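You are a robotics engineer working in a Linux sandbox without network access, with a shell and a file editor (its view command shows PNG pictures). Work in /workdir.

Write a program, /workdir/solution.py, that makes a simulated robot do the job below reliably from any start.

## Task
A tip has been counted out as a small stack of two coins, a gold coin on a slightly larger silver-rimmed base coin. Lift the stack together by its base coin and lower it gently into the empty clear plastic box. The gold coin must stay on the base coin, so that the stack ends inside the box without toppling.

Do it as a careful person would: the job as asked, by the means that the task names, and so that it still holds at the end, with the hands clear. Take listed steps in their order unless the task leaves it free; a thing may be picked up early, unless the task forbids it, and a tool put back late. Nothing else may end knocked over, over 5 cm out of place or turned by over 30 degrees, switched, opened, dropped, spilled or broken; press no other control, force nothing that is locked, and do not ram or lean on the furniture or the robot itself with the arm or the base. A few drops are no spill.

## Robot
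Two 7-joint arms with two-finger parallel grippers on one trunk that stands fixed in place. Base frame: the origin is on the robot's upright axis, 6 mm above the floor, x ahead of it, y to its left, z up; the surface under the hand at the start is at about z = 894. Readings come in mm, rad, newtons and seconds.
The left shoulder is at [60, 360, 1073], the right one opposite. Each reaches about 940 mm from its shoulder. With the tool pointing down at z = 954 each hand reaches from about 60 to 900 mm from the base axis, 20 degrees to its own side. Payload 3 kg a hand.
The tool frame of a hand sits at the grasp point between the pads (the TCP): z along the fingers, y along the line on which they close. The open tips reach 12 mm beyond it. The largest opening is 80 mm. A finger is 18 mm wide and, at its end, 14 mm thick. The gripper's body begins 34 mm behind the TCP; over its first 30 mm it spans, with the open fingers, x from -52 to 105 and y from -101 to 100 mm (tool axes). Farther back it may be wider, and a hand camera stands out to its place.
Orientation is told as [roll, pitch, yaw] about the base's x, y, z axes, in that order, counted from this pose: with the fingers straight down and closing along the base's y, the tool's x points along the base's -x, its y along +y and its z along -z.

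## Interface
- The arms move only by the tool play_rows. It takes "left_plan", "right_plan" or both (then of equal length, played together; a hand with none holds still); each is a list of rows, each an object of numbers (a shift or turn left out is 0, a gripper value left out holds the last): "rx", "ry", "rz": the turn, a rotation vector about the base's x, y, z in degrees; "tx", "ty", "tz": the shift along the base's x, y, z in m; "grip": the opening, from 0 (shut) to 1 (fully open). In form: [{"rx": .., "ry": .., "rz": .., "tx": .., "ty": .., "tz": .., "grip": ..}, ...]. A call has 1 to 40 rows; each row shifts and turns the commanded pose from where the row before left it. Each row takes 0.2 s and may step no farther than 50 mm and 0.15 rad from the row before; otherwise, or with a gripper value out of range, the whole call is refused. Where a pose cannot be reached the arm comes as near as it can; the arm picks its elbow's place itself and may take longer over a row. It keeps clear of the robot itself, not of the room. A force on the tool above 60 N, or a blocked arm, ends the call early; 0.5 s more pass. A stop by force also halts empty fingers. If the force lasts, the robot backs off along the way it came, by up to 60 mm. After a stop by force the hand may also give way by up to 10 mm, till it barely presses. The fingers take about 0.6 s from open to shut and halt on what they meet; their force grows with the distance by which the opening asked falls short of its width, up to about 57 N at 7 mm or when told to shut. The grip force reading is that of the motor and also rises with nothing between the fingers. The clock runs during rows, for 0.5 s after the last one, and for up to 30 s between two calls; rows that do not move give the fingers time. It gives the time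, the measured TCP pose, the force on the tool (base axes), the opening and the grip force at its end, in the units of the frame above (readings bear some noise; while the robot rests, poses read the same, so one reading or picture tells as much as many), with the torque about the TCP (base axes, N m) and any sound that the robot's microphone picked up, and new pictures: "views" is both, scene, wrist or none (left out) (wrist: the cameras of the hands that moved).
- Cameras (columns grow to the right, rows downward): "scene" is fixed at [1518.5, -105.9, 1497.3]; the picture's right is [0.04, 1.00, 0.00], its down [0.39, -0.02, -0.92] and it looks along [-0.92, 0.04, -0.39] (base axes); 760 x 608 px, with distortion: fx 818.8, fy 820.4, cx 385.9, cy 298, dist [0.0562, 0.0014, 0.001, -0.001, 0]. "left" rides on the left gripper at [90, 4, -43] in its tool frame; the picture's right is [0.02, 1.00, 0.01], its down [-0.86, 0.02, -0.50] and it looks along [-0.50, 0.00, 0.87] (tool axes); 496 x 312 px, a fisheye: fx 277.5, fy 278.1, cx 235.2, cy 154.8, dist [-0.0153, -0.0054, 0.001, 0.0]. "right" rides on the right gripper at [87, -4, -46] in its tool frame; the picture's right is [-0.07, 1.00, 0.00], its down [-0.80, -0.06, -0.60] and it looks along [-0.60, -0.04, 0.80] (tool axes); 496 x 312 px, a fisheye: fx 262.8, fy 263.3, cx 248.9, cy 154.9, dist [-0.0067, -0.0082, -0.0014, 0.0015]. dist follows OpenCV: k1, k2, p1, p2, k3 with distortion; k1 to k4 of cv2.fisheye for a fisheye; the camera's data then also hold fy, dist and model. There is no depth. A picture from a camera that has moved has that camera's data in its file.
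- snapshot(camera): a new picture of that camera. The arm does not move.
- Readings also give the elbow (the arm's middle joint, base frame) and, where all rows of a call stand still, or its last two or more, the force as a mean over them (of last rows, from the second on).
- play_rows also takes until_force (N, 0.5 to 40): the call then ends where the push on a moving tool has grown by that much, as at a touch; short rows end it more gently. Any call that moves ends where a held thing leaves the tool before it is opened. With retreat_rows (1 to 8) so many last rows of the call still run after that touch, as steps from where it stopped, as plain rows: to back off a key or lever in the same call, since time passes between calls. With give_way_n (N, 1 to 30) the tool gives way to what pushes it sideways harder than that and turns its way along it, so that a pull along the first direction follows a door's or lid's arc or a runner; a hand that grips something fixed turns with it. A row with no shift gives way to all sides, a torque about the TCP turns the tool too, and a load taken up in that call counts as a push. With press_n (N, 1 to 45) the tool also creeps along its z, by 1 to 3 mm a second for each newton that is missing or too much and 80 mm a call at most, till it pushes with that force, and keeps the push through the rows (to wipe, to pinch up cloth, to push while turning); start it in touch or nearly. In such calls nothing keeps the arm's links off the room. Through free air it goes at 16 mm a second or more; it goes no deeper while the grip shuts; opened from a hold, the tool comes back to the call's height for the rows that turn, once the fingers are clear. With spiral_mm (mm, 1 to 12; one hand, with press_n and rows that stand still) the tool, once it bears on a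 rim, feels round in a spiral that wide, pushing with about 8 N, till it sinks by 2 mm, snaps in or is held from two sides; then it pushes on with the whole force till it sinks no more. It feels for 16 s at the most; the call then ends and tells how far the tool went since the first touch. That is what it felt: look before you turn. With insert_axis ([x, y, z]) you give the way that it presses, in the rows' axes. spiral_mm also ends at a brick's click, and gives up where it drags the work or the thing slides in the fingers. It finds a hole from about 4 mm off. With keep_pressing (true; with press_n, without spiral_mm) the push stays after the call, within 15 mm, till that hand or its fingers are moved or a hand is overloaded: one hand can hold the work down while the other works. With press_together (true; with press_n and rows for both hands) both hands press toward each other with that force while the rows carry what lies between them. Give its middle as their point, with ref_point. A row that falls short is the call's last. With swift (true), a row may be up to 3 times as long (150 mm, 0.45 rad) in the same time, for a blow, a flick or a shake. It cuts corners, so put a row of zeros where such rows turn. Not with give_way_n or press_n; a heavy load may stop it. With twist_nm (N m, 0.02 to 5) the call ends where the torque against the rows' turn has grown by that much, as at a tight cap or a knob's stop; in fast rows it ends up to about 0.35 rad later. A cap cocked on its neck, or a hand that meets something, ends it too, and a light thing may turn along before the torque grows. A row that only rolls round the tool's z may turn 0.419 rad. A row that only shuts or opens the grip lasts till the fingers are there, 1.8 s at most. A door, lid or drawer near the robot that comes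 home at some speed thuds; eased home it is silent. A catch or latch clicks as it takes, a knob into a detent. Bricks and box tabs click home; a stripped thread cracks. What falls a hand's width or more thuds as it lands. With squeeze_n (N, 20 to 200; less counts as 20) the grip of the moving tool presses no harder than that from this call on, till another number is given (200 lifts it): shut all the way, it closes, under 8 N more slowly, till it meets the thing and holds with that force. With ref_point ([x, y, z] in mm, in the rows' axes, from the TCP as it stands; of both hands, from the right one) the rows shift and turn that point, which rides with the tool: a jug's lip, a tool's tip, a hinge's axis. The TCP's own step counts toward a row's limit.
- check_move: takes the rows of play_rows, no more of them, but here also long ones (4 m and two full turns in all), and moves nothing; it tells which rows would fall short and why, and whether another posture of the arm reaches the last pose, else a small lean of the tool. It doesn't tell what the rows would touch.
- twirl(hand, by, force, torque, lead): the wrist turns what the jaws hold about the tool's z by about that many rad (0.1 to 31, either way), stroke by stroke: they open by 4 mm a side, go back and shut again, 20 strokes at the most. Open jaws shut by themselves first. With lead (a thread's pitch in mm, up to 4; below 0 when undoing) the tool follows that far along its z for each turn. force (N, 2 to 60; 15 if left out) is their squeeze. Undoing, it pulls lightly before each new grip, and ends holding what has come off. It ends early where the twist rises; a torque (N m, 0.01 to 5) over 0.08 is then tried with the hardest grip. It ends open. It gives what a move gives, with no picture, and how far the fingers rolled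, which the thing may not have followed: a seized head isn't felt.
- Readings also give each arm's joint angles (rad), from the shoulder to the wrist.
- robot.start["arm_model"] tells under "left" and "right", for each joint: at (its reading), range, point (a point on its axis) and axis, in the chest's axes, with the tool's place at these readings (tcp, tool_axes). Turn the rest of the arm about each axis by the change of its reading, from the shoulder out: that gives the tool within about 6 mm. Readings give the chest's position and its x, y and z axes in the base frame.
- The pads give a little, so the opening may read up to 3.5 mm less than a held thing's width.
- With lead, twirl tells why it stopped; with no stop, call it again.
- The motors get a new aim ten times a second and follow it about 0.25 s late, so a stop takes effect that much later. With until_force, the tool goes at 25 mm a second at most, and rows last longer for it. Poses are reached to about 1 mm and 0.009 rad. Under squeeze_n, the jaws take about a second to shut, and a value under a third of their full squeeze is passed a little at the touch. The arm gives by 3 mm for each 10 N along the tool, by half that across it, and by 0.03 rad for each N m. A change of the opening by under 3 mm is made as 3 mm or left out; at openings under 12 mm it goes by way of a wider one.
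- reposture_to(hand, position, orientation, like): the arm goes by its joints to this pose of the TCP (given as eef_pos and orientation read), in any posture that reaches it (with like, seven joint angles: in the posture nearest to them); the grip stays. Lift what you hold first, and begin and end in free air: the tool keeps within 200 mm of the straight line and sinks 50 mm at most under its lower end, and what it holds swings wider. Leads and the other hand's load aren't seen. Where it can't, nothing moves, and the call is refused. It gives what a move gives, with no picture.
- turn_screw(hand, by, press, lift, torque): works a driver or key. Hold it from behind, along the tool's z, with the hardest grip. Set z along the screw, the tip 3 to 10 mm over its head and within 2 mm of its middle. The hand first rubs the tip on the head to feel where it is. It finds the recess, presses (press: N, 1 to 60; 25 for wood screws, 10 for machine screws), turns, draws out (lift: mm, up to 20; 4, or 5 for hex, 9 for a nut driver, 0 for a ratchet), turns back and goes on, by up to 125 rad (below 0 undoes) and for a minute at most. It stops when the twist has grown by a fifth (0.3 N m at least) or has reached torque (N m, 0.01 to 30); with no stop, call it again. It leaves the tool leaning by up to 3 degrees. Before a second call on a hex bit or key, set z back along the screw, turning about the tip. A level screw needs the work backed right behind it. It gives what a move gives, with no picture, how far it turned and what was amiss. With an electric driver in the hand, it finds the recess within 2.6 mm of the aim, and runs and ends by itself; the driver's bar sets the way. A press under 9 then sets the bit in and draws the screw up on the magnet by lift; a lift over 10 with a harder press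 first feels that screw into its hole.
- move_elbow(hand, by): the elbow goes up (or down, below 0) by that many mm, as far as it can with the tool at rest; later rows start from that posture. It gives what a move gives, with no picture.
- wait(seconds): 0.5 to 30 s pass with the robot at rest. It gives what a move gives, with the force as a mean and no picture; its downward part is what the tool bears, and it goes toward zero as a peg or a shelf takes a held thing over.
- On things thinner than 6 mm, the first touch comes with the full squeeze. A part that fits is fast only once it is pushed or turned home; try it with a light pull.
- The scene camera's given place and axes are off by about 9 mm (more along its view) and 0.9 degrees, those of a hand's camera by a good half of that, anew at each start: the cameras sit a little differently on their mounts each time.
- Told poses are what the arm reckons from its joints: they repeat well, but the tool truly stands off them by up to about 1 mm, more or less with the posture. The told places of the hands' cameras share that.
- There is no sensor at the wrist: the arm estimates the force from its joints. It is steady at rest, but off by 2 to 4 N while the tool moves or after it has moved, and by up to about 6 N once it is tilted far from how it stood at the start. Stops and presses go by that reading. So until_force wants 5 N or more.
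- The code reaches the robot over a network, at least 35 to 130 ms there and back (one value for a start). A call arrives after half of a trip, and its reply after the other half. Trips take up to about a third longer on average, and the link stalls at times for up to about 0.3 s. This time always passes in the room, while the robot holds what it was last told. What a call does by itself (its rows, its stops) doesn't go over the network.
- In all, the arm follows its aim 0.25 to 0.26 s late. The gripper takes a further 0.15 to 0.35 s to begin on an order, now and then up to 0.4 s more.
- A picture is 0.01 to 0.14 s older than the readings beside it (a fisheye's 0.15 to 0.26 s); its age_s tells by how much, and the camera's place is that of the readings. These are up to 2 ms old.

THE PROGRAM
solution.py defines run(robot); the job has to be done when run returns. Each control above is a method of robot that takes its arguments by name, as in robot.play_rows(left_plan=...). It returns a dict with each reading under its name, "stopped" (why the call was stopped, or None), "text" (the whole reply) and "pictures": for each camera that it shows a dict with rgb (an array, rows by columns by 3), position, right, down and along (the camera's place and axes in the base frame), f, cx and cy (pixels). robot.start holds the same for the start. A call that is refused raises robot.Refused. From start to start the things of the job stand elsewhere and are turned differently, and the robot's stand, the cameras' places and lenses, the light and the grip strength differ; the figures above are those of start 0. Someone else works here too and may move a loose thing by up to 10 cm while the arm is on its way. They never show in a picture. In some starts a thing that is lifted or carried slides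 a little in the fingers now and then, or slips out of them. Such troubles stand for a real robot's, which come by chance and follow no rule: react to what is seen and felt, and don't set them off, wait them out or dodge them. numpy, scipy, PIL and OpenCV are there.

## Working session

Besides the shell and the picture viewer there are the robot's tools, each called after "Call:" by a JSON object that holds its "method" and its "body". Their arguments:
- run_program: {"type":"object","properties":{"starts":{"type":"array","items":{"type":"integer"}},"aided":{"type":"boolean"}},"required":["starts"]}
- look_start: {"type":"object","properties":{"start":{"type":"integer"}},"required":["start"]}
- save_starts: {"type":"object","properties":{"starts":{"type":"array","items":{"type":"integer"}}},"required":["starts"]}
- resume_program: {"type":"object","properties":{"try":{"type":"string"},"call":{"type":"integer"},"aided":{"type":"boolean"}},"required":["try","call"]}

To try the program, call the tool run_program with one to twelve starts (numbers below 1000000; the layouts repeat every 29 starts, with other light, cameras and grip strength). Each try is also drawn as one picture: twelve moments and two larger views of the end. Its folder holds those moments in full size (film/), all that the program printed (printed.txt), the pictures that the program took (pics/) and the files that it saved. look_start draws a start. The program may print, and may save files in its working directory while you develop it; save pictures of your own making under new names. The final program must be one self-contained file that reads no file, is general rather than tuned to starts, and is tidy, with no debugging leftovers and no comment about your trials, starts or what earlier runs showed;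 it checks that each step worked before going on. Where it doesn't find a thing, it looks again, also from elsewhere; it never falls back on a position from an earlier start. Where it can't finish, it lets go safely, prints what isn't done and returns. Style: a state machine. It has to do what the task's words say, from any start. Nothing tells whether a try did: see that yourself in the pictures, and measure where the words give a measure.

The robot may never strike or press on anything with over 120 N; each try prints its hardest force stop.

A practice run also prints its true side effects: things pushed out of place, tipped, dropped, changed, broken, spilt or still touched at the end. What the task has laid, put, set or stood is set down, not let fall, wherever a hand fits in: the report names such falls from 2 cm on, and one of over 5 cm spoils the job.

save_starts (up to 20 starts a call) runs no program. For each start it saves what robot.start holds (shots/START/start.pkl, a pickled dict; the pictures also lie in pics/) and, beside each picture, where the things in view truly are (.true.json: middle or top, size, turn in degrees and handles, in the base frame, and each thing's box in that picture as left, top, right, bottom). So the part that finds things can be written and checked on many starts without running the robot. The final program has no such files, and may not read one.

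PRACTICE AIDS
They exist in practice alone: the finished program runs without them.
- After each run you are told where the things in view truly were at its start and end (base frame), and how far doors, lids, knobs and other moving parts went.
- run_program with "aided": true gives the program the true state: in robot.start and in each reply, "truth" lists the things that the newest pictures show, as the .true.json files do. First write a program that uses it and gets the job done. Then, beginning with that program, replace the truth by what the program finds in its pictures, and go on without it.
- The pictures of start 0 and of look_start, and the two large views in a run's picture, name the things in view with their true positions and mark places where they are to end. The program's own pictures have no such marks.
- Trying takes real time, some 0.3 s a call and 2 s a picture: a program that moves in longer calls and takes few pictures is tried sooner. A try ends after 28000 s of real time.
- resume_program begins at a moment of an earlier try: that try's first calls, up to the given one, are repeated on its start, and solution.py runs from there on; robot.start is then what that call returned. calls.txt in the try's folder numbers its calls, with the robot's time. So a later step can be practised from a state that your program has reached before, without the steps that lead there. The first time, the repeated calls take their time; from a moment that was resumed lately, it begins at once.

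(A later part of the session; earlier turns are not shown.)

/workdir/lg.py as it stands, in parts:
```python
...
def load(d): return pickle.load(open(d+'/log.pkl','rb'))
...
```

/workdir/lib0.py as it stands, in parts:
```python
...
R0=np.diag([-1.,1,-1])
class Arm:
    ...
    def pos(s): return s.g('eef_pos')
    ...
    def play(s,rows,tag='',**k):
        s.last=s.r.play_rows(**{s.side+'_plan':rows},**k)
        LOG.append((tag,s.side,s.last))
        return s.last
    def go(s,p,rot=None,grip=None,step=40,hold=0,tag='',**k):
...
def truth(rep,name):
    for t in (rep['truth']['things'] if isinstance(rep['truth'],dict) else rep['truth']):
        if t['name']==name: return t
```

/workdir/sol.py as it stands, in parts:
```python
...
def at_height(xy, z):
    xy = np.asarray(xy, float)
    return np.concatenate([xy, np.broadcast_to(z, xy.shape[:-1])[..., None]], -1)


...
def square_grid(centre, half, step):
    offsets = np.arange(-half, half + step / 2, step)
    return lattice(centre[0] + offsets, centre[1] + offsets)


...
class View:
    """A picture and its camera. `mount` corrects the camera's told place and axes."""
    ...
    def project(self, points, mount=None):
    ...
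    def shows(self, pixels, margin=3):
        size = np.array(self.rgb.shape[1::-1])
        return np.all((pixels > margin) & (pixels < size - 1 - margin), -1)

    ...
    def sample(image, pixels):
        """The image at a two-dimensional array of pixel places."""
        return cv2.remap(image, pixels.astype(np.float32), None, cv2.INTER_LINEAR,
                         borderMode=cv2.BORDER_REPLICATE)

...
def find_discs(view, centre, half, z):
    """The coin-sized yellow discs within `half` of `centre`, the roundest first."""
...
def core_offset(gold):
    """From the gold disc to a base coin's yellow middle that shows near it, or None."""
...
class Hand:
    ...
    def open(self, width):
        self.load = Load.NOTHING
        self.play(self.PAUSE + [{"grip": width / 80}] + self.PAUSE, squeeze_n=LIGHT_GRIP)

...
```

```bash
cd /workdir && cat > tk.py <<'E'
import pickle,sys,numpy as np
from lib0 import truth
np.set_printoptions(precision=1,suppress=True,linewidth=200)
for d in sys.argv[1:]:
    cur=''
    for k,a,r in pickle.load(open(d+'/log.pkl','rb')):
        if k=='state': cur=a
        if k=='call' and cur not in('survey','find_gold','find_box','find_base','approach'):
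            s='left' if 'left_plan' in a else 'right'
            p=np.array(r[s+'_eef_pos']); T=''
            for n in('two euro coin','fifty cent coin'):
                t=r.get('pictures') and r.get('truth') and truth(r,n)
                if t: T+=' %s%s t%g'%(n[0],(np.array(t['centre'])-p).round(1),t['tilt'])
            print(cur[:6],'t%.0f'%r['t'],p.round(0),'w%.1f F%.0f'%(r[s+'_grip_width'],r[s+'_grip_force']),T,(r['stopped'] or '')[:20])
E
python tk.py runs/039_start151 | cut -c1-140
```

```text
grip t44 [641.  44. 924.] w40.0 F0  t[ -0.7   0.6 -11.5] t0 f[-0.7  0.6 -9.5] t0 stopped in row 13 (r
grip t46 [640.  44. 924.] w40.0 F0  t[ -0.3   1.  -11.5] t0 f[-0.3  1.  -9.5] t0 stopped in row 7 (ri
grip t48 [640.  44. 924.] w24.0 F40  t[ -0.2  -0.1 -11.5] t0 f[-0.2 -0.1 -9.5] t0 
lift t50 [ 640.   44. 1019.] w24.0 F40  t[ -0.6  -0.1 -11.1] t0 f[-0.6 -0.1 -9.1] t0 
carry t51 [ 612.  -44. 1018.] w22.5 F40  
glance t52 [ 612.  -44. 1018.] w22.5 F40  t[  15.6   49.  -106.5] t0 f[ -0.4   0.  -11.5] t0 
put_ba t54 [ 640.   44. 1018.] w22.5 F40  
put_ba t60 [640.  44. 923.] w22.5 F40  stopped in row 30 (r
put_ba t62 [640.  44. 923.] w35.5 F0  
grip t102 [642.  49. 924.] w39.5 F0  t[-17.7 -76.9 -17.6] t0 f[ -0.7   0.1 -11.6] t0 stopped in row 18 (r
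grip t104 [642.  48. 924.] w39.5 F0  t[-18.  -76.1 -17.5] t0 f[  0.    0.9 -11.5] t0 stopped in row 6 (ri
grip t105 [642.  48. 924.] w22.5 F41  t[-18.  -76.1 -17.5] t0 f[  0.   -0.1 -11.5] t0 
lift t107 [ 642.   48. 1018.] w22.5 F40  t[ -18.2  -76.  -112.3] t0 f[ -0.2   0.  -11.3] t0 
restac t109 [ 624.  -24. 1019.] w0.0 F31  t[  -1.5   -5.5 -112.9] t0 f[  13.5    1.5 -110.9] t8 stopped in row 8 (ri
grip t140 [639. -22. 923.] w40.0 F0  t[-16.4  -6.6 -17.4] t0 f[  0.6   1.4 -15.4] t7 stopped in row 13 (r
grip t142 [640. -22. 923.] w40.0 F0  t[-16.5  -6.9 -17.4] t0 f[  0.5   1.1 -15.4] t7 stopped in row 7 (ri
grip t144 [639. -22. 923.] w0.0 F32  t[-15.6  -6.7 -17.4] t0 f[  1.4   1.3 -15.4] t7 
grip t146 [639. -22. 923.] w40.0 F0  t[-15.6  -6.7 -17.4] t0 f[  1.4   1.3 -15.4] t7 
grip t176 [641. -22. 924.] w40.0 F0  t[-18.1  -7.4 -17.5] t0 f[ -1.1   0.6 -15.5] t7 stopped in row 13 (r
grip t178 [639. -22. 924.] w40.0 F0  t[-15.9  -7.1 -17.6] t0 f[  1.1   0.9 -15.6] t7 stopped in row 7 (ri
grip t180 [639. -22. 924.] w0.0 F31  t[-15.9  -7.1 -17.6] t0 f[  6.1  -6.1 -15.6] t6 
grip t182 [639. -22. 924.] w40.0 F0  t[-15.9  -7.1 -17.6] t0 f[  6.1  -6.1 -15.6] t6 
make_r t197 [ 601. -175. 1041.] w40.0 F0  
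make_r t200 [ 601. -175. 1042.] w25.0 F0  
make_r t203 [ 600. -175.  986.] w25.0 F0  
make_r t206 [ 600. -175.  986.] w2.5 F20  
make_r t208 [ 577. -182.  987.] w2.5 F20  
make_r t210 [ 577. -181.  987.] w24.5 F0  
grip t241 [645. -29. 924.] w40.5 F0  t[-21.6   0.2 -17.5] t0 f[  0.4   1.2 -15.5] t6 stopped in row 13 (r
grip t243 [645. -29. 924.] w40.5 F0  t[-22.3  -0.4 -17.5] t0 f[ -0.3   0.6 -15.5] t6 stopped in row 7 (ri
grip t244 [645. -30. 924.] w0.0 F27  t[-21.6   0.7 -17.5] t0 f[  0.4   1.7 -15.5] t6 
grip t246 [645. -30. 923.] w40.0 F0  t[-21.6   0.7 -17.4] t0 f[  0.4   1.7 -15.4] t6 
grip t277 [645. -30. 923.] w40.0 F0  t[-21.8   0.8 -16.9] t0 f[  0.2   1.8 -14.9] t6 stopped in row 15 (r
grip t279 [644. -29. 924.] w40.0 F0  t[-20.8   0.  -17.7] t0 f[  1.2   1.  -15.7] t6 stopped in row 6 (ri
grip t281 [644. -29. 924.] w0.0 F31  t[-20.8  -0.2 -17.7] t0 f[  1.2   0.8 -15.7] t6 
grip t283 [644. -29. 924.] w40.0 F0  t[-20.8  -0.2 -17.9] t0 f[  1.2   0.8 -15.9] t6 
grip t314 [644. -28. 923.] w40.0 F0  t[-21.2  -1.  -17.3] t0 f[  0.8   0.  -15.3] t6 stopped in row 14 (r
grip t316 [644. -30. 918.] w40.0 F0  t[-21.    0.6 -11.7] t0 f[ 1.   1.6 -9.7] t6 stopped in row 12 (r
grip t318 [645. -30. 918.] w40.0 F0  t[-22.1   0.5 -11.7] t0 f[-0.1  1.5 -9.7] t6 stopped in row 6 (ri
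grip t320 [645. -30. 918.] w22.5 F40  t[-22.1  -0.5 -11.7] t0 f[-0.1  0.5 -9.7] t6 
lift t322 [ 645.  -30. 1019.] w22.5 F40  t[ -21.6    0.1 -112.8] t0 f[-0.6  0.1 -9.8] t5 
restac t323 [ 625.  -30. 1019.] w22.5 F40  t[  -2.3   -0.5 -112.9] t0 f[-0.3  0.5 -9.9] t5 
restac t331 [624. -30. 920.] w22.5 F41  stopped in row 36 (r
restac t332 [624. -30. 920.] w35.5 F0  
grip t364 [624. -30. 918.] w39.5 F0  t[ -1.    0.  -11.8] t0 f[ 0.   0.  -8.8] t0 stopped in row 19 (r
grip t366 [624. -30. 918.] w39.5 F0  t[ -1.1   0.2 -11.7] t0 f[-0.1  0.2 -8.7] t0 stopped in row 7 (ri
grip t368 [624. -30. 918.] w23.5 F40  t[ -1.    0.  -11.7] t0 f[ 0.   0.  -8.7] t0 
grip t369 [624. -30. 918.] w39.8 F0  t[ -1.    0.1 -11.7] t0 f[ 0.   0.1 -8.7] t0 
grip t403 [624. -31. 918.] w39.8 F0  t[ -1.    0.7 -11.7] t0 f[ 0.   0.7 -8.7] t0 stopped in row 19 (r
grip t404 [625. -30. 918.] w39.8 F0  t[ -1.8   0.3 -11.7] t0 f[-0.8  0.3 -8.7] t0 stopped in row 6 (ri
grip t406 [625. -30. 918.] w23.5 F40  t[ -0.8   0.3 -11.7] t0 f[ 0.2  0.3 -8.7] t0 
lift t408 [ 624.  -30. 1019.] w23.5 F40  t[ -0.4   1.3 -10.9] t0 f[-0.4  1.3 -8.9] t0 
carry t410 [ 609.  -58. 1019.] w23.5 F40  
hover t412 [ 561. -140. 1018.] w23.5 F40  t[ -1.2   0.4 -11.4] t0 f[-1.2  0.4 -9.4] t0 
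lower t415 [ 561. -140.  967.] w23.5 F40  t[ -1.3   0.  -11.4] t0 f[-0.3  0.  -9.4] t0 
lower t418 [ 562. -141.  959.] w23.5 F40  t[ -0.5   0.  -11.2] t0 f[-0.5  0.  -9.2] t0 stopped in row 12 (r
releas t419 [ 562. -141.  959.] w30.0 F0  t[ -0.5   0.  -50.2] t0 f[ -0.5   0.  -47.2] t0 
releas t421 [ 562. -141. 1042.] w30.0 F0  t[  -0.4   -0.2 -133. ] t0 f[  -0.4   -0.2 -130. ] t0 
```

```bash
cd /workdir && for d in 035_start160 035_start161 035_start163 034_start151 033_start145 036_start168 035_start165; do echo $d $(wc -l < runs/$d/calls.txt); grep -n "0.375" runs/$d/calls.txt | cut -c1-110; done; sed -n 20,23p runs/035_start160/calls.txt | cut -c1-200; sed -n 1,200p src/c_box.py
```

```text
035_start160 53
035_start161 46
035_start163 83
034_start151 38
033_start145 36
036_start168 30
035_start165 44
20 54.7 s play_rows
21 56.5 s play_rows
22 59.2 s play_rows
23 62.1 s play_rows


# ------------------------------------------------------- finding the clear box

@dataclass
class Box:
    xy: np.ndarray
    yaw: float              # the way that the slotted wall faces
    foot: float
    score: float = 0.0
    views: tuple = ()       # that it was fitted to

    @property
    def rim(self):
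        return self.foot + BOX_HEIGHT

    @property
    def pose(self):
        return np.r_[self.xy, self.yaw, self.foot]

    def shifted(self, shift):
        return Box(self.xy + shift, self.yaw, self.foot)

    def floor(self):
        """A grid of points over the ground that the box stands on."""
        return self.xy + turned(square_grid((0, 0), BOX_HALF + BOX_WALL / 2, 4), self.yaw)

    def distance(self, xy):
        """Distance from the outside of the walls, negative within them."""
        beyond = np.abs(turned(xy - self.xy, -self.yaw)) - (BOX_HALF + BOX_WALL / 2)
        return length(np.maximum(beyond, 0)) + np.minimum(beyond.max(-1), 0)


def box_wireframe():
    """Points on the cut edges of the clear walls, and the edges' directions there."""
    a, s, top, sill = BOX_HALF, SLOT_HALF, BOX_HEIGHT, SILL_HEIGHT
    edges = [((-a, -a, top), (-a, a, top)), ((a, -a, sill), (a, a, sill))]
    for side in (-1, 1):
        y, slot = side * a, side * s
        edges += [((-a, y, top), (a, y, top)), ((a, y, top), (a, slot, top)),
                  ((a, y, sill), (a, y, top)), ((a, slot, sill), (a, slot, top))]
    points, directions = [], []
    for first, last in np.array(edges):
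        span = length(last - first)
        count = int(span / (4 if first[2] == top else 9))
        points += [first + (last - first) * (n + 0.5) / count for n in range(count)]
        directions += [(last - first) / span] * count
    return np.array(points), np.array(directions)


WIRE_POINTS, WIRE_DIRECTIONS = box_wireframe()


def wire_strengths(view, poses):
    """How well each wireframe point lies on a line in the view, for rows of (x, y, yaw, foot)."""
    def pixels(points):
        xy = turned(points[None, :, :2], poses[:, 2:3]) + poses[:, None, :2]
        return view.project(at_height(xy, points[:, 2] + poses[:, 3:4]))

    here = pixels(WIRE_POINTS)
    return view.line_strength(here, pixels(WIRE_POINTS + WIRE_DIRECTIONS) - here)


def box_scores(views, poses):
    return np.mean([wire_strengths(view, poses).mean(1) for view in views], 0)


def shows_box(view, box):
    """Whether the view has lines where this box has its edges, both lengthwise and crosswise."""
    strengths = wire_strengths(view, box.pose[None])[0]
    weaker = min(strengths[np.abs(WIRE_DIRECTIONS[:, axis]) > 0.5].mean() for axis in (0, 1))
    return strengths.mean() > 0.2 and weaker > 0.1


def best_shift(view, box):
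    """The shift of up to about 10 cm with which this box fits the view best."""
    shifts = square_grid((0, 0), 106, 2).reshape(-1, 2)
    return shifts[box_scores([view], box.pose + np.pad(shifts, ((0, 0), (0, 2)))).argmax()]


def refine_box(views, box, step=2.0, free_height=False):
    """Climb to the best wireframe pose near the given one."""
    pose = box.pose
    near = np.arange(-2, 3)
    moves = lattice(near, near, near / 50, [-2, 0, 2] if free_height else [0]).reshape(-1, 4)
    sight = at_height(box.xy, box.rim) - views[0].pose()[0]
    moves[:, :2] += moves[:, 3:] * sight[:2] / min(sight[2], -50)
    while step > 0.4:
        scores = box_scores(views, pose + moves * step)
        pose = pose + moves[scores.argmax()] * step
        step *= 0.6
    return Box(pose[:2], pose[2], pose[3], scores.max(), tuple(views))


def rim_candidates(view, centre, half, rim, count):
    """Places and turns at which four lines at the rim's height make up the box's square."""
    step, turns = 1.5, 22
    grid = square_grid(centre, half + 66, step)
    pixels = view.project(at_height(grid, rim))
    down, across = np.gradient(pixels, axis=(0, 1))
    size = 2 * int(66 / step) + 1
    sides = []
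    for angle in np.arange(2 * turns) * np.pi / (2 * turns):
        strength = view.line_strength(pixels, down * np.cos(angle) + across * np.sin(angle))
        kernel = np.zeros((size, size), np.float32)
        line = np.linspace(-BOX_HALF, BOX_HALF, 120)[:, None] * heading(angle) / step
        np.add.at(kernel, tuple(np.round(line + size // 2).astype(int).T), 1 / 120)
        lines = cv2.filter2D(strength.astype(np.float32), -1, kernel)
        lines = np.sqrt(np.maximum(cv2.dilate(lines, np.ones((3, 3))), 0) + 0.06)
        offset = np.round(heading(angle + np.pi / 2) * BOX_HALF / step).astype(int)
        sides.append(np.roll(lines, offset, (0, 1)) * np.roll(lines, -offset, (0, 1)))
    squares = np.array(sides[:turns]) * np.array(sides[turns:])
    best = squares.max(0) * (np.abs(grid - centre).max(-1) <= half)
    return [(grid[cell], squares[:, cell[0], cell[1]].argmax() * np.pi / (2 * turns))
            for cell in peaks(best, 9, count)]


def find_boxes(view, centre, half, foot, free_height=False, count=8):
    """What might be the box within `half` of `centre`, the likeliest first."""
    boxes = []
    near = np.arange(-2, 3)
    turns = np.add.outer(np.arange(4) * np.pi / 2, [-0.025, 0, 0.025]).ravel()
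    moves = lattice(1.5 * near, 1.5 * near, turns, [0]).reshape(-1, 4)
    for xy, yaw in rim_candidates(view, centre, half, foot + BOX_HEIGHT, count):
        poses = np.r_[xy, yaw, foot] + moves
        x, y, yaw, _ = poses[box_scores([view], poses).argmax()]
        boxes.append(refine_box([view], Box(np.array([x, y]), yaw, foot), free_height=free_height))
    return sorted(boxes, key=lambda box: -box.score)
```

```bash
cd /workdir && cat > exp_tip.py <<'E'
Z={'tx':0.}
def run(robot):
    np.set_printoptions(precision=1,suppress=True)
    K={}
    def upd(r):
        for n in('two euro coin','fifty cent coin','note box'):
            t=truth(r,n) if r.get('truth') else None
            if t: K[n[0]]=t
    side=min(('left','right'),key=lambda s:abs(robot.start[s+'_eef_pos'][1]))
    a=Arm(robot,side)
    a.go([*a.pos[:2],1130],grip=24)
    upd(a.go([600,-120,1130],0,hold=2,views='wrist'))
    B=np.array(K['n']['centre'][:2]); T=K['n']['foot_top_z'][0]
    upd(a.go([*B,T+135],0,hold=2,views='wrist'))
    hd=lambda d:np.array([np.cos(np.radians(d)),np.sin(np.radians(d))])
    d=np.array(K['f']['centre'][:2])-K['t']['centre'][:2]
    corners=[hd(K['n']['yaw']+45+90*k) for k in range(4)]
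    down=max(corners,key=lambda c:c@d*SIGN) if SIGN else min(corners,key=lambda c:c[0])
    print('offset',d,'down',down)
    opts=[]
    for k in (1,2,3):
        h=K['n']['yaw']+90*k
        for sg in (1,-1):
            yaw=(h+90*sg+180)%360-180; opts.append((abs(yaw),yaw,h))
    _,yaw,h=min(opts); p=B+45*hd(h)
    a.go([*p,T+130],yaw,hold=1); a.go([*p,T+75],yaw,step=10,hold=1)
    a.play([{'grip':0},Z],squeeze_n=55)
    a.go([*p,T+180],yaw,step=15)
    q=np.array([520,p[1]]); a.go([*q,T+180],yaw,step=20); R0=a.rot
    for ang in (0,10,20,25,30,35,40,45,50,55,60,30,0):
        R=Rot.from_rotvec(np.radians(ang)*np.array([-down[1],down[0],0]))
        upd(a.go([*q,T+180],R*R0,hold=2,views='wrist'))
        loc=lambda k:R.inv().apply(np.array(K[k]['centre'])-K['n']['centre'])
        print(ang,K['n']['tilt'],'base',loc('t'),'gold-base',loc('f')-loc('t'))
    a.go([*p,T+180],yaw,step=20); a.go([*p,T+72],yaw,step=5,until_force=6); a.play([{'grip':.3},Z,Z]); a.go([*p,T+150],yaw,step=20,views='wrist')
E
(cat lib0.py; echo SIGN=0; cat exp_tip.py) > solution.py
```

```text
(no output)
```

Call:
{"method": "resume_program", "body": {"try": "035_start160", "call": 45, "aided": true}}

```text
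start 160: the program ran to its end; ended at 140 s after 25 calls; force stops 0; side effects: none; picture: runs/040_start160/film.png
truly, at the start (base frame, mm): two euro coin middle [622.0, 108.0, 916.0], turned -85.0 degrees; note box middle [595.0, -53.0, 953.0], turned 39.0 degrees; fifty cent coin middle [622.0, 108.0, 918.0], turned -85.0 degrees; receipt pad middle [622.0, 108.0, 912.0], turned -85.0 degrees; zero key middle [751.0, -130.0, 928.0], slid to -0.0 (shut 0.0, open 2.0); comma key middle [758.0, -157.0, 928.0], slid to -0.0 (shut 0.0, open 2.0); equals key middle [765.0, -184.0, 928.0], slid to -0.0 (shut 0.0, open 2.0); plus key middle [772.0, -211.0, 928.0], slid to -0.0 (shut 0.0, open 2.0); one key middle [777.0, -123.0, 928.0], slid to -0.0 (shut 0.0, open 2.0); two key middle [783.0, -151.0, 928.0], slid to -0.0 (shut 0.0, open 2.0); three key middle [790.0, -178.0, 928.0], slid to -0.0 (shut 0.0, open 2.0); minus key middle [797.0, -205.0, 928.0], slid to -0.0 (shut 0.0, open 2.0); four key middle [802.0, -117.0, 928.0], slid to -0.0 (shut 0.0, open 2.0); five key middle [809.0, -144.0, 928.0], slid to -0.0 (shut 0.0, open 2.0); six key middle [815.0, -172.0, 928.0], slid to -0.0 (shut 0.0, open 2.0); pay out key middle [781.0, 147.0, 942.0], slid to -0.0 (shut 0.0, open 2.0)
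truly, at the end (base frame, mm): two euro coin middle [551.0, -48.0, 913.0], turned -53.0 degrees; note box middle [594.0, -53.0, 953.0], turned 39.0 degrees; fifty cent coin middle [550.0, -48.0, 915.0], turned 38.0 degrees; receipt pad middle [623.0, 106.0, 912.0], turned -85.0 degrees; zero key middle [751.0, -130.0, 928.0], slid to -0.0 (shut 0.0, open 2.0); player card middle [802.0, -3.0, 957.0], turned -94.0 degrees; one key middle [777.0, -123.0, 928.0], slid to -0.0 (shut 0.0, open 2.0); comma key middle [758.0, -157.0, 928.0], slid to -0.0 (shut 0.0, open 2.0); ok key middle [785.0, 95.0, 942.0], slid to -0.0 (shut 0.0, open 2.0); two key middle [783.0, -151.0, 928.0], slid to -0.0 (shut 0.0, open 2.0); four key middle [802.0, -117.0, 928.0], slid to -0.0 (shut 0.0, open 2.0); player card middle [837.0, -6.0, 957.0], turned -94.0 degrees; equals key middle [765.0, -184.0, 928.0], slid to -0.0 (shut 0.0, open 2.0); pay out key middle [781.0, 147.0, 942.0], slid to -0.0 (shut 0.0, open 2.0); five key middle [809.0, -144.0, 928.0], slid to -0.0 (shut 0.0, open 2.0); three key middle [790.0, -178.0, 928.0], slid to -0.0 (shut 0.0, open 2.0)
truly, parts that move: zero key slides from 0 (shut) to 2 (open) mm: -0 at the start, -0 to -0 on the way, -0 at the end; comma key slides from 0 (shut) to 2 (open) mm: -0 at the start, -0 to -0 on the way, -0 at the end; equals key slides from 0 (shut) to 2 (open) mm: -0 at the start, -0 to -0 on the way, -0 at the end; plus key slides from 0 (shut) to 2 (open) mm: -0 at the start, -0 to -0 on the way, -0 at the end; one key slides from 0 (shut) to 2 (open) mm: -0 at the start, -0 to -0 on the way, -0 at the end; two key slides from 0 (shut) to 2 (open) mm: -0 at the start, -0 to -0 on the way, -0 at the end; three key slides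 from 0 (shut) to 2 (open) mm: -0 at the start, -0 to -0 on the way, -0 at the end; minus key slides from 0 (shut) to 2 (open) mm: -0 at the start, -0 to -0 on the way, -0 at the end
offset [ -3. -14.] down [-1.   0.1]
0 0 base [  3.  -2. -40.] gold-base [  1. -22.   2.]
10 10 base [  3.1  -2.3 -40.2] gold-base [  0.3 -21.    1.6]
20 20 base [-43.4   4.7 -40.5] gold-base [  7.3 -10.1   2.3]
25 25 base [-43.5   5.2 -39.1] gold-base [  7.4 -10.2   1.6]
30 30 base [-43.4   4.7 -39.4] gold-base [ 7.2 -9.2  2.2]
35 35 base [-42.9   4.2 -40.6] gold-base [ 7.1 -9.3  2.9]
40 40 base [-42.4   4.7 -39.9] gold-base [-1.7 -0.1  2.7]
45 45 base [-42.2   4.2 -39.6] gold-base [-1.4  0.9  1.5]
50 50 base [-43.    4.8 -40.2] gold-base [-1.9  0.9  2.4]
55 55 base [-44.1   4.4 -39.6] gold-base [-0.3  0.8  2.3]
60 60 base [-43.1   4.8 -38.9] gold-base [-1.  -0.1  1.7]
30 30 base [-43.1   4.7 -40.8] gold-base [-0.7 -0.1  2.7]
0 0 base [-43.   4. -40.] gold-base [-2.  0.  3.]
```

```bash
cd /workdir && python - <<'E'
s=open('exp_tip.py').read()
s=s.replace("""    a.play([{'grip':0},Z],squeeze_n=55)
    a.go([*p,T+180],yaw,step=15)
""","""    def show(n,r): upd(r); print(n,K['n']['centre'],K['t']['centre'],np.array(K['f']['centre'])-K['t']['centre'])
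    show('pre',a.play([{'grip':g/80} for g in (20,16,13,10,7,4)]+[Z],squeeze_n=20,views='wrist'))
    show('shut',a.play([{'grip':0},Z],squeeze_n=20,views='wrist'))
    show('firm',a.play([{'grip':0},Z],squeeze_n=55,views='wrist'))
    show('up',a.go([*p,T+180],yaw,step=15,views='wrist'))
""").replace("(0,10,20,25,30,35,40,45,50,55,60,30,0)","(0,10,15,20,30,40,45,50,60,0)")
open('exp_tip.py','w').write(s)
E
(cat lib0.py; echo SIGN=0; cat exp_tip.py) > solution.py
```

```text
(no output)
```

Call:
{"method": "resume_program", "body": {"try": "035_start161", "call": 42, "aided": true}}

```text
start 161: the program ran to its end; ended at 142 s after 24 calls; force stops 0; side effects: none; picture: runs/041_start161/film.png
truly, at the start (base frame, mm): two euro coin middle [693.0, 49.0, 910.0], turned -89.0 degrees; note box middle [627.0, -187.0, 947.0], turned 107.0 degrees; fifty cent coin middle [693.0, 49.0, 913.0], turned -89.0 degrees; receipt pad middle [693.0, 49.0, 906.0], turned -89.0 degrees
truly, at the end (base frame, mm): two euro coin middle [609.0, -179.0, 907.0], turned -120.0 degrees; note box middle [627.0, -188.0, 947.0], turned 107.0 degrees; fifty cent coin middle [587.0, -167.0, 907.0], turned -84.0 degrees; equals key middle [830.0, -233.0, 923.0], slid to -0.0 (shut 0.0, open 2.0); plus key middle [828.0, -261.0, 923.0], slid to -0.0 (shut 0.0, open 2.0); comma key middle [831.0, -205.0, 923.0], slid to -0.0 (shut 0.0, open 2.0); zero key middle [832.0, -177.0, 923.0], slid to -0.0 (shut 0.0, open 2.0); player card middle [813.0, -90.0, 951.0], turned -90.0 degrees; three key middle [856.0, -234.0, 923.0], slid to -0.0 (shut 0.0, open 2.0); minus key middle [854.0, -262.0, 923.0], slid to -0.0 (shut 0.0, open 2.0); two key middle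 [857.0, -206.0, 923.0], slid to -0.0 (shut 0.0, open 2.0); one key middle [858.0, -178.0, 923.0], slid to -0.0 (shut 0.0, open 2.0); player card middle [849.0, -90.0, 951.0], turned -90.0 degrees; six key middle [882.0, -235.0, 923.0], slid to -0.0 (shut 0.0, open 2.0); times key middle [880.0, -263.0, 923.0], slid to -0.0 (shut 0.0, open 2.0); five key middle [883.0, -207.0, 923.0], slid to -0.0 (shut 0.0, open 2.0)
truly, parts that move: ok key slides from 0 (shut) to 2 (open) mm: -0 at the start, -0 to -0 on the way, -0 at the end; pay out key slides from 0 (shut) to 2 (open) mm: -0 at the start, -0 to -0 on the way, -0 at the end; plus ten key slides from 0 (shut) to 2 (open) mm: -0 at the start, -0 to -0 on the way, -0 at the end; plus five key slides from 0 (shut) to 2 (open) mm: -0 at the start, -0 to -0 on the way, -0 at the end; zero key slides from 0 (shut) to 2 (open) mm: -0 at the start, -0 to -0 on the way, -0 at the end; one key slides from 0 (shut) to 2 (open) mm: -0 at the start, -0 to -0 on the way, -0 at the end; comma key slides from 0 (shut) to 2 (open) mm: -0 at the start, -0 to -0 on the way, -0 at the end; equals key slides from 0 (shut) to 2 (open) mm: -0 at the start, -0 to -0 on the way, -0 at the end
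offset [-15.  -2.] down [-0.9  0.5]
pre [627.0, -187.0, 947.0] [628.0, -187.0, 907.0] [-15.  -2.   2.]
shut [627.0, -187.0, 947.0] [628.0, -187.0, 907.0] [-15.  -2.   2.]
firm [627.0, -187.0, 947.0] [628.0, -187.0, 907.0] [-15.  -2.   2.]
up [626.0, -187.0, 1051.0] [627.0, -188.0, 1011.0] [-15.  -2.   2.]
0 0 base [  0.   0. -39.] gold-base [-15.  -2.   2.]
10 10 base [ -0.2   0.3 -40.6] gold-base [-15.8  -2.1   2.3]
15 15 base [ -1.2  -0.1 -40.1] gold-base [-38.2  20.7   0.3]
20 20 base [-19.    8.9 -39.2] gold-base [-21.5  12.8  -0.5]
30 30 base [-17.8   7.5 -39.7] gold-base [-22.1  13.6  -0.1]
40 39 base [-19.    8.4 -40.1] gold-base [-21.4  12.4   1.2]
45 45 base [-19.2   9.1 -39.6] gold-base [-21.1  12.2   0.3]
50 49 base [-18.2   8.7 -39.7] gold-base [-21.8  12.1   0.1]
60 60 base [-18.9   8.2 -40.3] gold-base [-20.7  12.7  -0. ]
0 0 base [-19.   8. -40.] gold-base [-21.  13.   0.]
```

Call:
{"method": "resume_program", "body": {"try": "033_start145", "call": 34, "aided": true}}

```text
start 145: the program ran to its end; ended at 127 s after 24 calls; force stops 0; side effects: none; picture: runs/042_start145/film.png
truly, at the start (base frame, mm): two euro coin middle [656.0, 89.0, 901.0], turned -93.0 degrees; note box middle [584.0, -182.0, 938.0], turned -24.0 degrees; plus key middle [782.0, -230.0, 913.0], slid to -0.0 (shut 0.0, open 2.0); equals key middle [784.0, -202.0, 913.0], slid to -0.0 (shut 0.0, open 2.0); comma key middle [786.0, -174.0, 913.0], slid to -0.0 (shut 0.0, open 2.0); zero key middle [788.0, -147.0, 913.0], slid to -0.0 (shut 0.0, open 2.0); minus key middle [808.0, -232.0, 913.0], slid to -0.0 (shut 0.0, open 2.0); three key middle [810.0, -204.0, 913.0], slid to -0.0 (shut 0.0, open 2.0); fifty cent coin middle [656.0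, 89.0, 903.0], turned -93.0 degrees; two key middle [812.0, -176.0, 913.0], slid to -0.0 (shut 0.0, open 2.0); ten euro banknote middle [799.0, -318.0, 899.0], its own corners [[735.0, -350.0, 898.0], [862.0, -353.0, 898.0], [864.0, -286.0, 898.0], [737.0, -283.0, 898.0]], 100% lying open; receipt pad middle [656.0, 89.0, 897.0], turned -93.0 degrees; player card middle [793.0, -60.0, 942.0], turned -93.0 degrees; one key middle [814.0, -148.0, 913.0], slid to -0.0 (shut 0.0, open 2.0); times key middle [834.0, -234.0, 913.0], slid to -0.0 (shut 0.0, open 2.0); six key middle [836.0, -206.0, 913.0], slid to -0.0 (shut 0.0, open 2.0)
truly, at the end (base frame, mm): two euro coin middle [545.0, -197.0, 898.0], turned -62.0 degrees; note box middle [585.0, -181.0, 938.0], turned -24.0 degrees; fifty cent coin middle [544.0, -197.0, 900.0], turned -55.0 degrees; zero key middle [788.0, -147.0, 913.0], slid to -0.0 (shut 0.0, open 2.0); comma key middle [786.0, -174.0, 913.0], slid to -0.0 (shut 0.0, open 2.0); player card middle [793.0, -60.0, 942.0], turned -93.0 degrees; equals key middle [784.0, -202.0, 913.0], slid to -0.0 (shut 0.0, open 2.0); plus key middle [782.0, -230.0, 913.0], slid to -0.0 (shut 0.0, open 2.0); one key middle [814.0, -148.0, 913.0], slid to -0.0 (shut 0.0, open 2.0); two key middle [812.0, -176.0, 913.0], slid to -0.0 (shut 0.0, open 2.0); three key middle [810.0, -204.0, 913.0], slid to -0.0 (shut 0.0, open 2.0); minus key middle [808.0, -232.0, 913.0], slid to -0.0 (shut 0.0, open 2.0); player card middle [829.0, -62.0, 942.0], turned -93.0 degrees; four key middle [840.0, -150.0, 913.0], slid to -0.0 (shut 0.0, open 2.0); five key middle [838.0, -178.0, 913.0], slid to -0.0 (shut 0.0, open 2.0); six key middle [836.0, -206.0, 913.0], slid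 to -0.0 (shut 0.0, open 2.0)
truly, parts that move: plus key slides from 0 (shut) to 2 (open) mm: -0 at the start, -0 to -0 on the way, -0 at the end; equals key slides from 0 (shut) to 2 (open) mm: -0 at the start, -0 to -0 on the way, -0 at the end; comma key slides from 0 (shut) to 2 (open) mm: -0 at the start, -0 to -0 on the way, -0 at the end; zero key slides from 0 (shut) to 2 (open) mm: -0 at the start, -0 to -0 on the way, -0 at the end; minus key slides from 0 (shut) to 2 (open) mm: -0 at the start, -0 to -0 on the way, -0 at the end; three key slides from 0 (shut) to 2 (open) mm: -0 at the start, -0 to -0 on the way, -0 at the end; two key slides from 0 (shut) to 2 (open) mm: -0 at the start, -0 to -0 on the way, -0 at the end; one key slides from 0 (shut) to 2 (open) mm: -0 at the start, -0 to -0 on the way, -0 at the end
offset [18. -1.] down [-0.9 -0.4]
pre [584.0, -182.0, 938.0] [585.0, -182.0, 898.0] [19. -1.  2.]
shut [584.0, -182.0, 938.0] [585.0, -182.0, 898.0] [19. -1.  2.]
firm [584.0, -182.0, 938.0] [585.0, -182.0, 898.0] [19. -1.  2.]
up [584.0, -182.0, 1043.0] [586.0, -181.0, 1003.0] [19. -2.  1.]
0 0 base [  1.   0. -40.] gold-base [19. -1.  2.]
10 10 base [ -1.4  -0.5 -39.3] gold-base [19.4 -1.8  1. ]
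15 15 base [-40.1 -16.3 -40.2] gold-base [-1.5  0.2  2.4]
20 20 base [-40.1 -15.8 -39.7] gold-base [-1.6 -0.8  1.7]
30 30 base [-40.9 -15.2 -39.5] gold-base [-0.4 -0.8  1.5]
40 40 base [-39.9 -16.  -40.9] gold-base [-0.9 -0.6  2.2]
45 45 base [-39.7 -15.5 -39.4] gold-base [-2.1 -0.7  2.2]
50 50 base [-40.2 -15.6 -40.3] gold-base [-0.5 -0.4  2.3]
60 60 base [-40.4 -15.5 -41.1] gold-base [-1.5 -0.4  2.7]
0 0 base [-40. -15. -40.] gold-base [-1. -1.  2.]
```

```bash
cd /workdir && cat src/b_view.py; ls runs/035_start160/pics | tr '\n' ' '; cat runs/035_start160/pics/*right.json | tail -c 700; cat t_over.py lg.py
```

```text
# ------------------------------------------------------------------ geometry

def heading(angle):
    return np.stack([np.cos(angle), np.sin(angle)], -1)


def bearing(xy):
    return np.arctan2(xy[..., 1], xy[..., 0])


def at_height(xy, z):
    xy = np.asarray(xy, float)
    return np.concatenate([xy, np.broadcast_to(z, xy.shape[:-1])[..., None]], -1)


def turned(xy, angle):
    c, s = np.cos(angle), np.sin(angle)
    xy = np.asarray(xy, float)
    return np.stack([c * xy[..., 0] - s * xy[..., 1], s * xy[..., 0] + c * xy[..., 1]], -1)


def wrapped(angle, period):
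    return (angle + period / 2) % period - period / 2


def length(vectors):
    return np.linalg.norm(vectors, axis=-1)


def lattice(*axes):
    return np.stack(np.meshgrid(*axes, indexing="ij"), -1)


def square_grid(centre, half, step):
    offsets = np.arange(-half, half + step / 2, step)
    return lattice(centre[0] + offsets, centre[1] + offsets)


def peaks(score, spacing, count):
    """Indices of the highest local maxima of a map."""
    cells = np.argwhere((score == ndimage.maximum_filter(score, spacing)) & (score > 0))
    return [tuple(cell) for cell in cells[np.argsort(-score[tuple(cells.T)])[:count]]]


def blurred(image, sigma):
    return cv2.GaussianBlur(image, (0, 0), sigma)


# ------------------------------------------------------------------- cameras

LINE_TURNS = 16


def log_tones(rgb):
    """Brightness, yellowness and redness, on a log scale so that a shadow keeps the colour."""
    r, g, b = np.moveaxis(np.log(rgb.astype(np.float32) + 12), -1, 0)
    return np.stack([(r + g + b) / 3, (r + g) / 2 - b, r - g], -1)


def thin_lines(rgb):
    """Thin dark or bluish lines on a plain ground: one map per direction, stacked."""
    smooth = blurred(rgb, 0.7)
    ground = log_tones(cv2.medianBlur(smooth.round().astype(np.uint8), 11))
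    detail = log_tones(smooth) - ground
    signal = -detail[..., 0] - 2.0 * detail[..., 1]
    signal = np.maximum(signal, np.maximum(-2.5 * detail[..., 1], 0.5 * detail[..., 0]))
    lit = ground[..., 0] > np.percentile(ground[..., 0], 75) - 1.2
    noise = 1.5 * np.median(np.abs(detail[..., 0] + 2.0 * detail[..., 1])[lit])
    lines = np.clip((signal - noise) / (0.03 + 2 * noise), 0, 1) * lit
    busy = cv2.medianBlur(cv2.convertScaleAbs(detail[..., 0], alpha=1000), 19) / 1000
    plain = 1 / (1 + (np.maximum(busy - noise / 2, 0) / 0.022) ** 4)
    offsets = lattice(*[np.arange(-12, 13)] * 2)[..., ::-1]
    maps = []
    for turn in range(LINE_TURNS):
        along, across = np.moveaxis(turned(offsets, -turn * np.pi / LINE_TURNS), -1, 0)
        core, flank = (np.exp(-along ** 2 / 32 - across ** 2 / (2 * w * w)) for w in (0.8, 5))
        kernel = core / core.sum() - 1.3 * flank / flank.sum()
        maps.append(2 * cv2.filter2D(lines, -1, kernel) * plain)
    return np.vstack(maps).astype(np.float32)


class View:
    """A picture and its camera. `mount` corrects the camera's told place and axes."""

    def __init__(self, picture, mount=None):
        self.picture = picture
        self.mount = np.zeros(6) if mount is None else mount
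        self.rgb = np.asarray(picture["rgb"], np.float32)

    def pose(self, mount=None):
        mount = self.mount if mount is None else mount
        axes = np.array([self.picture[key] for key in ("right", "down", "along")], float)
        origin = np.asarray(self.picture["position"], float) + mount[:3] @ axes
        return origin, Rotation.from_rotvec(mount[3:]).as_matrix() @ axes

    def project(self, points, mount=None):
        p = self.picture
        origin, axes = self.pose(mount)
        x, y, z = np.moveaxis((points - origin) @ axes.T, -1, 0)
        k = np.r_[p.get("dist", []), np.zeros(5)]
        if p.get("model") == "fisheye":
            r = np.hypot(x, y) + 1e-9
            angle = np.minimum(np.arctan2(r, z), 1.6)
            a2 = angle * angle
            gain = angle * (1 + a2 * (k[0] + a2 * (k[1] + a2 * (k[2] + a2 * k[3])))) / r
            u, v = x * gain, y * gain
        else:
            x, y = (np.clip(w / np.maximum(z, 1.0), -2, 2) for w in (x, y))
            r2 = x * x + y * y
            gain = 1 + r2 * (k[0] + r2 * (k[1] + r2 * k[4]))
            u = x * gain + 2 * k[2] * x * y + k[3] * (r2 + 2 * x * x)
            v = y * gain + 2 * k[3] * x * y + k[2] * (r2 + 2 * y * y)
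        return np.stack([p["cx"] + p["f"] * u, p["cy"] + p.get("fy", p["f"]) * v], -1)

    def shows(self, pixels, margin=3):
        size = np.array(self.rgb.shape[1::-1])
        return np.all((pixels > margin) & (pixels < size - 1 - margin), -1)

    @staticmethod
    def sample(image, pixels):
        """The image at a two-dimensional array of pixel places."""
        return cv2.remap(image, pixels.astype(np.float32), None, cv2.INTER_LINEAR,
                         borderMode=cv2.BORDER_REPLICATE)

    @cached_property
    def tones(self):
        return log_tones(self.rgb)

    @cached_property
    def bare(self):
        """1 where the picture is as light and as pale as the counter, else 0."""
        tones = blurred(self.tones, 1.5)
        light = tones[..., 0] > np.percentile(tones[..., 0], 65)
        change = tones - np.median(tones[light], 0)
        pale = (change[..., 0] > -0.6) & (length(change[..., 1:]) < 0.2)
        return cv2.erode(pale.astype(np.float32), np.ones((3, 3)))

    @cached_property
    def line_maps(self):
        return thin_lines(self.rgb)

    def line_strength(self, pixels, directions):
        """How much the picture looks like a thin line along the given pixel directions."""
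        turn = np.round(bearing(directions) * LINE_TURNS / np.pi) % LINE_TURNS
        stacked = pixels.copy()
        stacked[..., 1] += turn * len(self.rgb)
        return self.sample(self.line_maps, stacked) * self.shows(pixels)


class CloseView(View):
    """A view from so near the box that some of its edges are broad lines."""

    @cached_property
    def line_maps(self):
        thin = thin_lines(self.rgb)
        broad = thin_lines(cv2.resize(self.rgb, None, fx=0.5, fy=0.5, interpolation=cv2.INTER_AREA))
        return np.maximum(thin, cv2.resize(broad, thin.shape[::-1]))


def clutter(views, points):
    """Which of the points none of the views looks through on to the bare counter."""
    free = np.zeros(points.shape[:-1], bool)
    for view in views:
        pixels = view.project(points)
        free |= view.shows(pixels) & (view.sample(view.bare, pixels) > 0.5)
    return ~free
000_left.json 000_left.png 000_right.json 000_right.png 000_scene.json 000_scene.png 003_left.json 003_left.png 004_left.json 004_left.png 005_left.json 005_left.png 007_left.json 007_left.png 008_left.json 008_left.png 010_left.json 010_left.png 016_left.json 016_left.png 018_left.json 018_left.png 021_left.json 021_left.png 029_left.json 029_left.png 049_left.json 049_left.png 050_left.json 050_left.png 052_left.json 052_left.png 053_left.json 053_left.png 055_left.json 055_left.png 056_left.json 056_left.png 058_left.json 058_left.png 059_left.json 059_left.png 060_left.json 060_left.png 062_left.json 062_left.png 063_left.json 063_left.png 065_left.json 065_left.png 066_left.json 066_left.png 068_left.json 068_left.png 069_left.json 069_left.png 070_left.json 070_left.png {"position": [408.5, -189.2, 1274.9], "right": [-0.0222, 0.9984, -0.0523], "down": [0.8189, 0.0482, 0.5719], "along":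 [0.5735, -0.0301, -0.8186], "f": 260.1, "cx": 248.2, "cy": 155.6, "fy": 260.7, "dist": [-0.0078, -0.0015, 0.0021, 0.0009], "model": "fisheye", "age_s": 0.179}import sys,numpy as np,sol,time
from lg import load
np.set_printoptions(precision=2)
for d in sys.argv[1:]:
    cur='';box=None;n=0
    for k,a,r in load(d):
        if k=='state': cur=a
        if k=='call':
            n+=1
            if cur in('carry','hover'): pic=r.get('pictures') and list(r['pictures'].values())[0]; pn=n
        if k=='after':
            if r['box']: box=r['box'][0]
            if a in('carry','hover') and pic:
                v=sol.CloseView(pic,r['mount']); b=sol.Box(box[:2],box[2],box[3]); t=time.time()
                s=sol.best_shift(v,b); m=sol.refine_box([v],b.shifted(s),step=.8)
                print(d[5:],pn,s,'%.2f'%m.score,sol.shows_box(v,m),'off %.0f'%sol.length(r['pos'][:2]-b.xy),'%.1fs'%(time.time()-t))
import pickle,sys,numpy as np
np.set_printoptions(precision=1,suppress=True,linewidth=200)
def load(d): return pickle.load(open(d+'/log.pkl','rb'))
if __name__=='__main__':
  mode=sys.argv[1]
  for d in sys.argv[2:]:
    print(d); n=0; cur=''
    for k,a,r in load(d):
        if k=='state': cur=a
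        if k=='call':
            n+=1; s='left' if 'left_plan' in a else 'right'
            if mode=='all' or cur in mode.split(','):
                print('   ',n,'t%.1f'%r['t'],s[0],len(a[s+'_plan']),np.array(r[s+'_eef_pos']),np.degrees(r[s+'_orientation']),r[s+'_grip_width'],r[s+'_grip_force'],r[s+'_wrist_force'][2],'pic'*('views' in a),(r['stopped'] or '')[:50],[v for kk,v in r.items() if 'sound' in kk] or '')
        if k=='after' and a!='decide':
            print(a,n,'t%.0f'%r['t'],*[f'{q}={r[q]}' for q in('gold','base','corner') if r.get(q) is not None],'box=%s %.0fdeg %.2f'%(r['box'][0][[0,1,3]],np.degrees(r['box'][0][2]),r['box'][1]) if r['box'] and a in('find_box','hover','grip') else '','yaw %.0f w %.1f'%(np.degrees(r['yaw']),r['w']))
```

```bash
cd /workdir && cat > leanview.py <<'E'
import glob,json,numpy as np,cv2,sol,sys
from PIL import Image
def pics(d,first):
    for f in sorted(glob.glob(f'runs/{d}/pics/*.json')):
        if 'true' in f or 'scene' in f or int(f.split('/')[-1][:3])<first: continue
        p=json.load(open(f)); p['rgb']=np.array(Image.open(f[:-5]+'.png').convert('RGB')); yield f.split('/')[-1][:3],p
CASES={'035_start160':(597,-55,915),'035_start161':(628,-187,909),'033_start145':(585,-182,900),'035_start165':(514,-107,901),'036_start168':(669,-188,903),'034_start151':(585,-131,911)}
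if __name__=='__main__':
  rows=[]
  for d,c in CASES.items():
    row=[]
    for n,p in pics(d,24):
        v=sol.View(p); px=v.project(sol.at_height(sol.square_grid(c,44.75,.5),c[2]))
        if v.shows(px[90,90]) and len(row)<7:
            im=v.sample(v.rgb,px).astype(np.uint8); cv2.putText(im,d[-3:]+':'+n+' %d'%(p['position'][2]-c[2]),(2,12),0,.4,(255,0,0)); row.append(im)
    rows.append(np.hstack(row+[np.zeros_like(row[0])]*(7-len(row))))
  Image.fromarray(np.vstack(rows)).save('v/lean.png')
E
python leanview.py
```

```text
(no output)
```

View /workdir/v/lean.png

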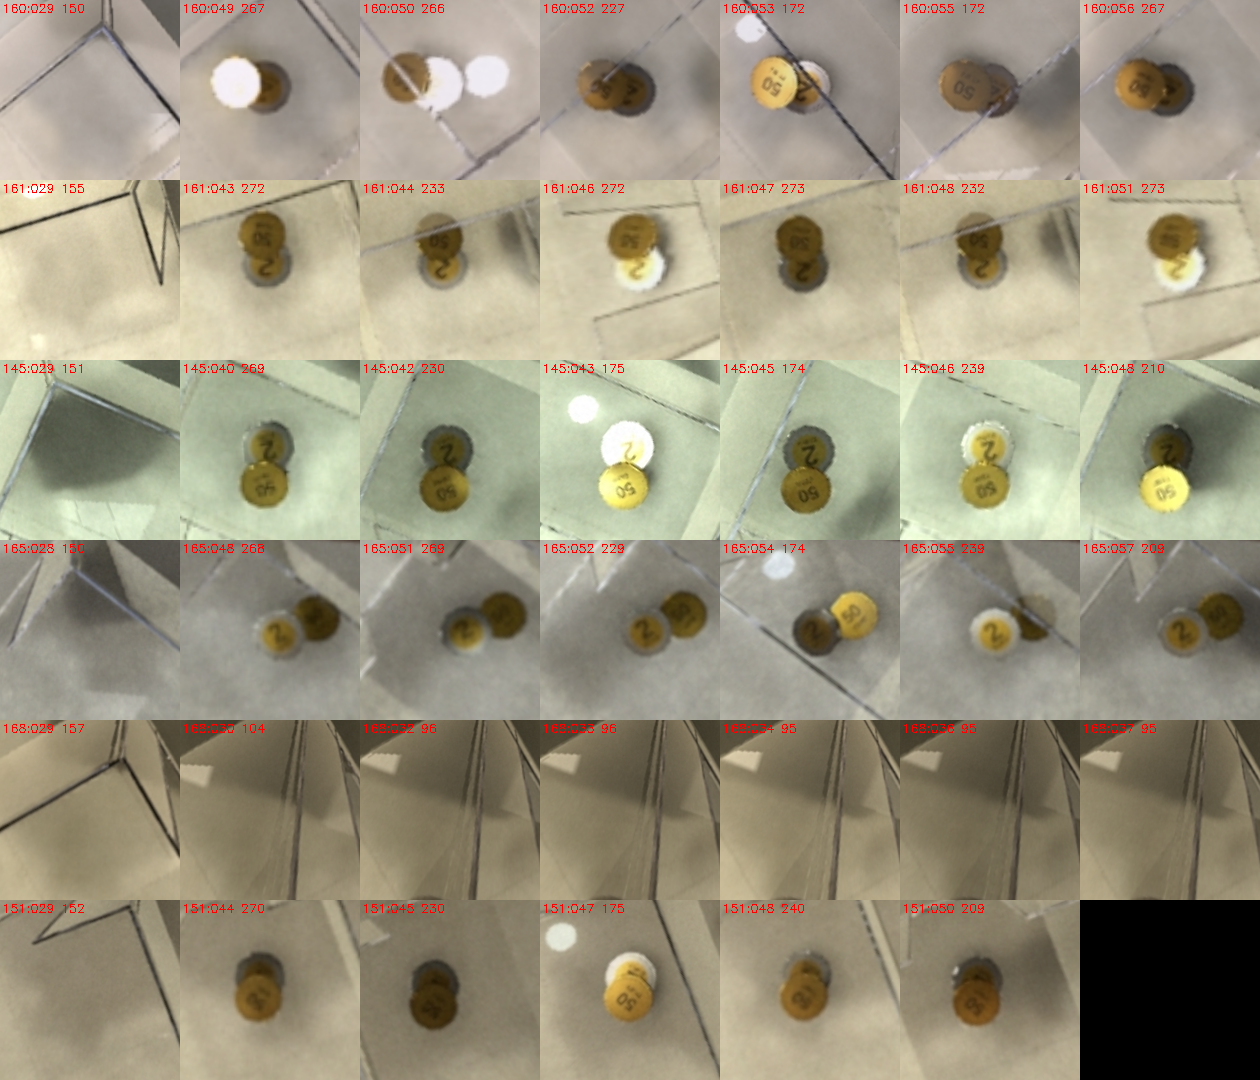

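```bash
cd /workdir && cat > t_lean.py <<'E'
from leanview import *
np.set_printoptions(precision=1,suppress=True)
for d,c in CASES.items():
    if '168' in d: continue
    k=0
    for n,p in pics(d,35):
        v=sol.View(p)
        if not v.shows(v.project(np.array(c,float))) or k>7: continue
        k+=1
        ds=sol.find_discs(v,np.array(c[:2],float),45,c[2])
        print(d[-3:],n,' | '.join('%s r%.1f q%.2f%s core %s'%(x.xy-c[:2],x.radius,x.roundness,' GL'*int(x.glare),sol.core_offset(x)) for x in ds))
E
python t_lean.py
```

```text
160 049 
160 050 [ -6.  -21.3] r12.2 q0.67 GL core None
160 052 [-0.4 -1.5] r9.2 q0.62 core [  2.5 -10. ]
160 053 [ -4.  -16.7] r12.9 q0.69 core [ 3. 13.]
160 055 [ -2.2 -12.9] r12.6 q0.73 core [ 2.5 13. ]
160 056 [ -2.5 -14.4] r12.2 q0.77 core [ 2.5 12.5]
160 058 [ 0.4 -0.2] r8.1 q0.60 core [  1.  -13.5]
160 062 [ -8.6 -27.3] r10.6 q0.79 core [ 3. 12.]
161 043 [-17.4  -3.7] r11.2 q0.81 core [12.   2.5]
161 044 [-2.8 -3.5] r7.8 q0.69 core [-8.  -0.5]
161 046 [-15.7   1.9] r11.4 q0.77 core None
161 047 [-15.1  -5.2] r11.3 q0.81 core [12.  2.]
161 048 [-3.2 -3.7] r7.9 q0.67 core [-8.5 -0.5]
161 051 [-15.9   1.8] r11.2 q0.81 core None
161 053 [-3.1 -3.5] r7.8 q0.69 core [-9.  -0.5]
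161 054 [-17.5   3.9] r11.1 q0.65 core [11.   1.5]
145 040 [16.9 -2.6] r11.5 q0.85 core [-17.    1.5] | [-1.4 -1.2] r8.1 q0.79 core [19.  -0.5]
145 042 [18.9 -2.8] r11.7 q0.88 core [-17.5   1.5] | [ 0.3 -1.2] r8.0 q0.79 core [19.   0.5]
145 043 [17.9 -2.5] r11.7 q0.73 GL core None
145 045 [19.6 -2. ] r11.6 q0.88 core [-17.5   1.5] | [ 0.9 -0.4] r8.1 q0.81 core [19.   0.5]
145 046 [17.3 -2.5] r11.6 q0.88 core [-17.5   1.5] | [-1.2 -0.9] r8.1 q0.81 core [20.  0.]
145 048 [18.5 -2.7] r12.5 q0.83 core [-18.    1.5] | [ 0.4 -1.1] r8.1 q0.81 core [19.5 -4. ]
165 048 [3.  4.7] r7.6 q1.00 core [-7.5 19.5] | [-4.3 24.9] r8.5 q0.65 core [  8.5 -20. ]
165 051 [1.2 8. ] r7.6 q1.00 core [-9. 20.] | [-7.3 26.3] r10.4 q0.79 core [  8. -17.]
165 052 [1.2 8.4] r7.7 q1.00 core [-9. 20.] | [-7.6 26.6] r10.8 q0.81 core [  8. -17.]
165 054 [1.5 2.7] r7.6 q0.88 core [-11.5  19. ] | [-7.2 21.9] r11.5 q0.83 core [  8.  -17.5]
165 055 [2.5 2.7] r7.5 q1.00 core None
165 057 [1.9 6.6] r7.7 q1.00 core [-9.5 20. ] | [-7.  24.8] r11.0 q0.79 core [  8.5 -17. ]
151 044 [ 3.7 -5.8] r11.4 q0.79 core [-8.   0.5]
151 045 [ 7.8 -8.2] r11.1 q0.79 core [-8.   0.5]
151 047 [ 4.  -0.4] r11.6 q0.79 core [-8.  1.]
151 048 [ 3.  -2.9] r11.5 q0.79 core [-8.   0.5]
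151 050 [ 5.9 -6.7] r11.3 q0.77 core [-8.   0.5]
```

```bash
cd /workdir && sed -i 's/(0,10,15,20,30,40,45,50,60,0)/(25,50,0)/; s/show(.pre.,/(/; s/show(.shut.,/(/; s/show(.firm.,/(/' exp_tip.py && (cat lib0.py; echo SIGN=-1; cat exp_tip.py) > solution.py
```

```text
(no output)
```

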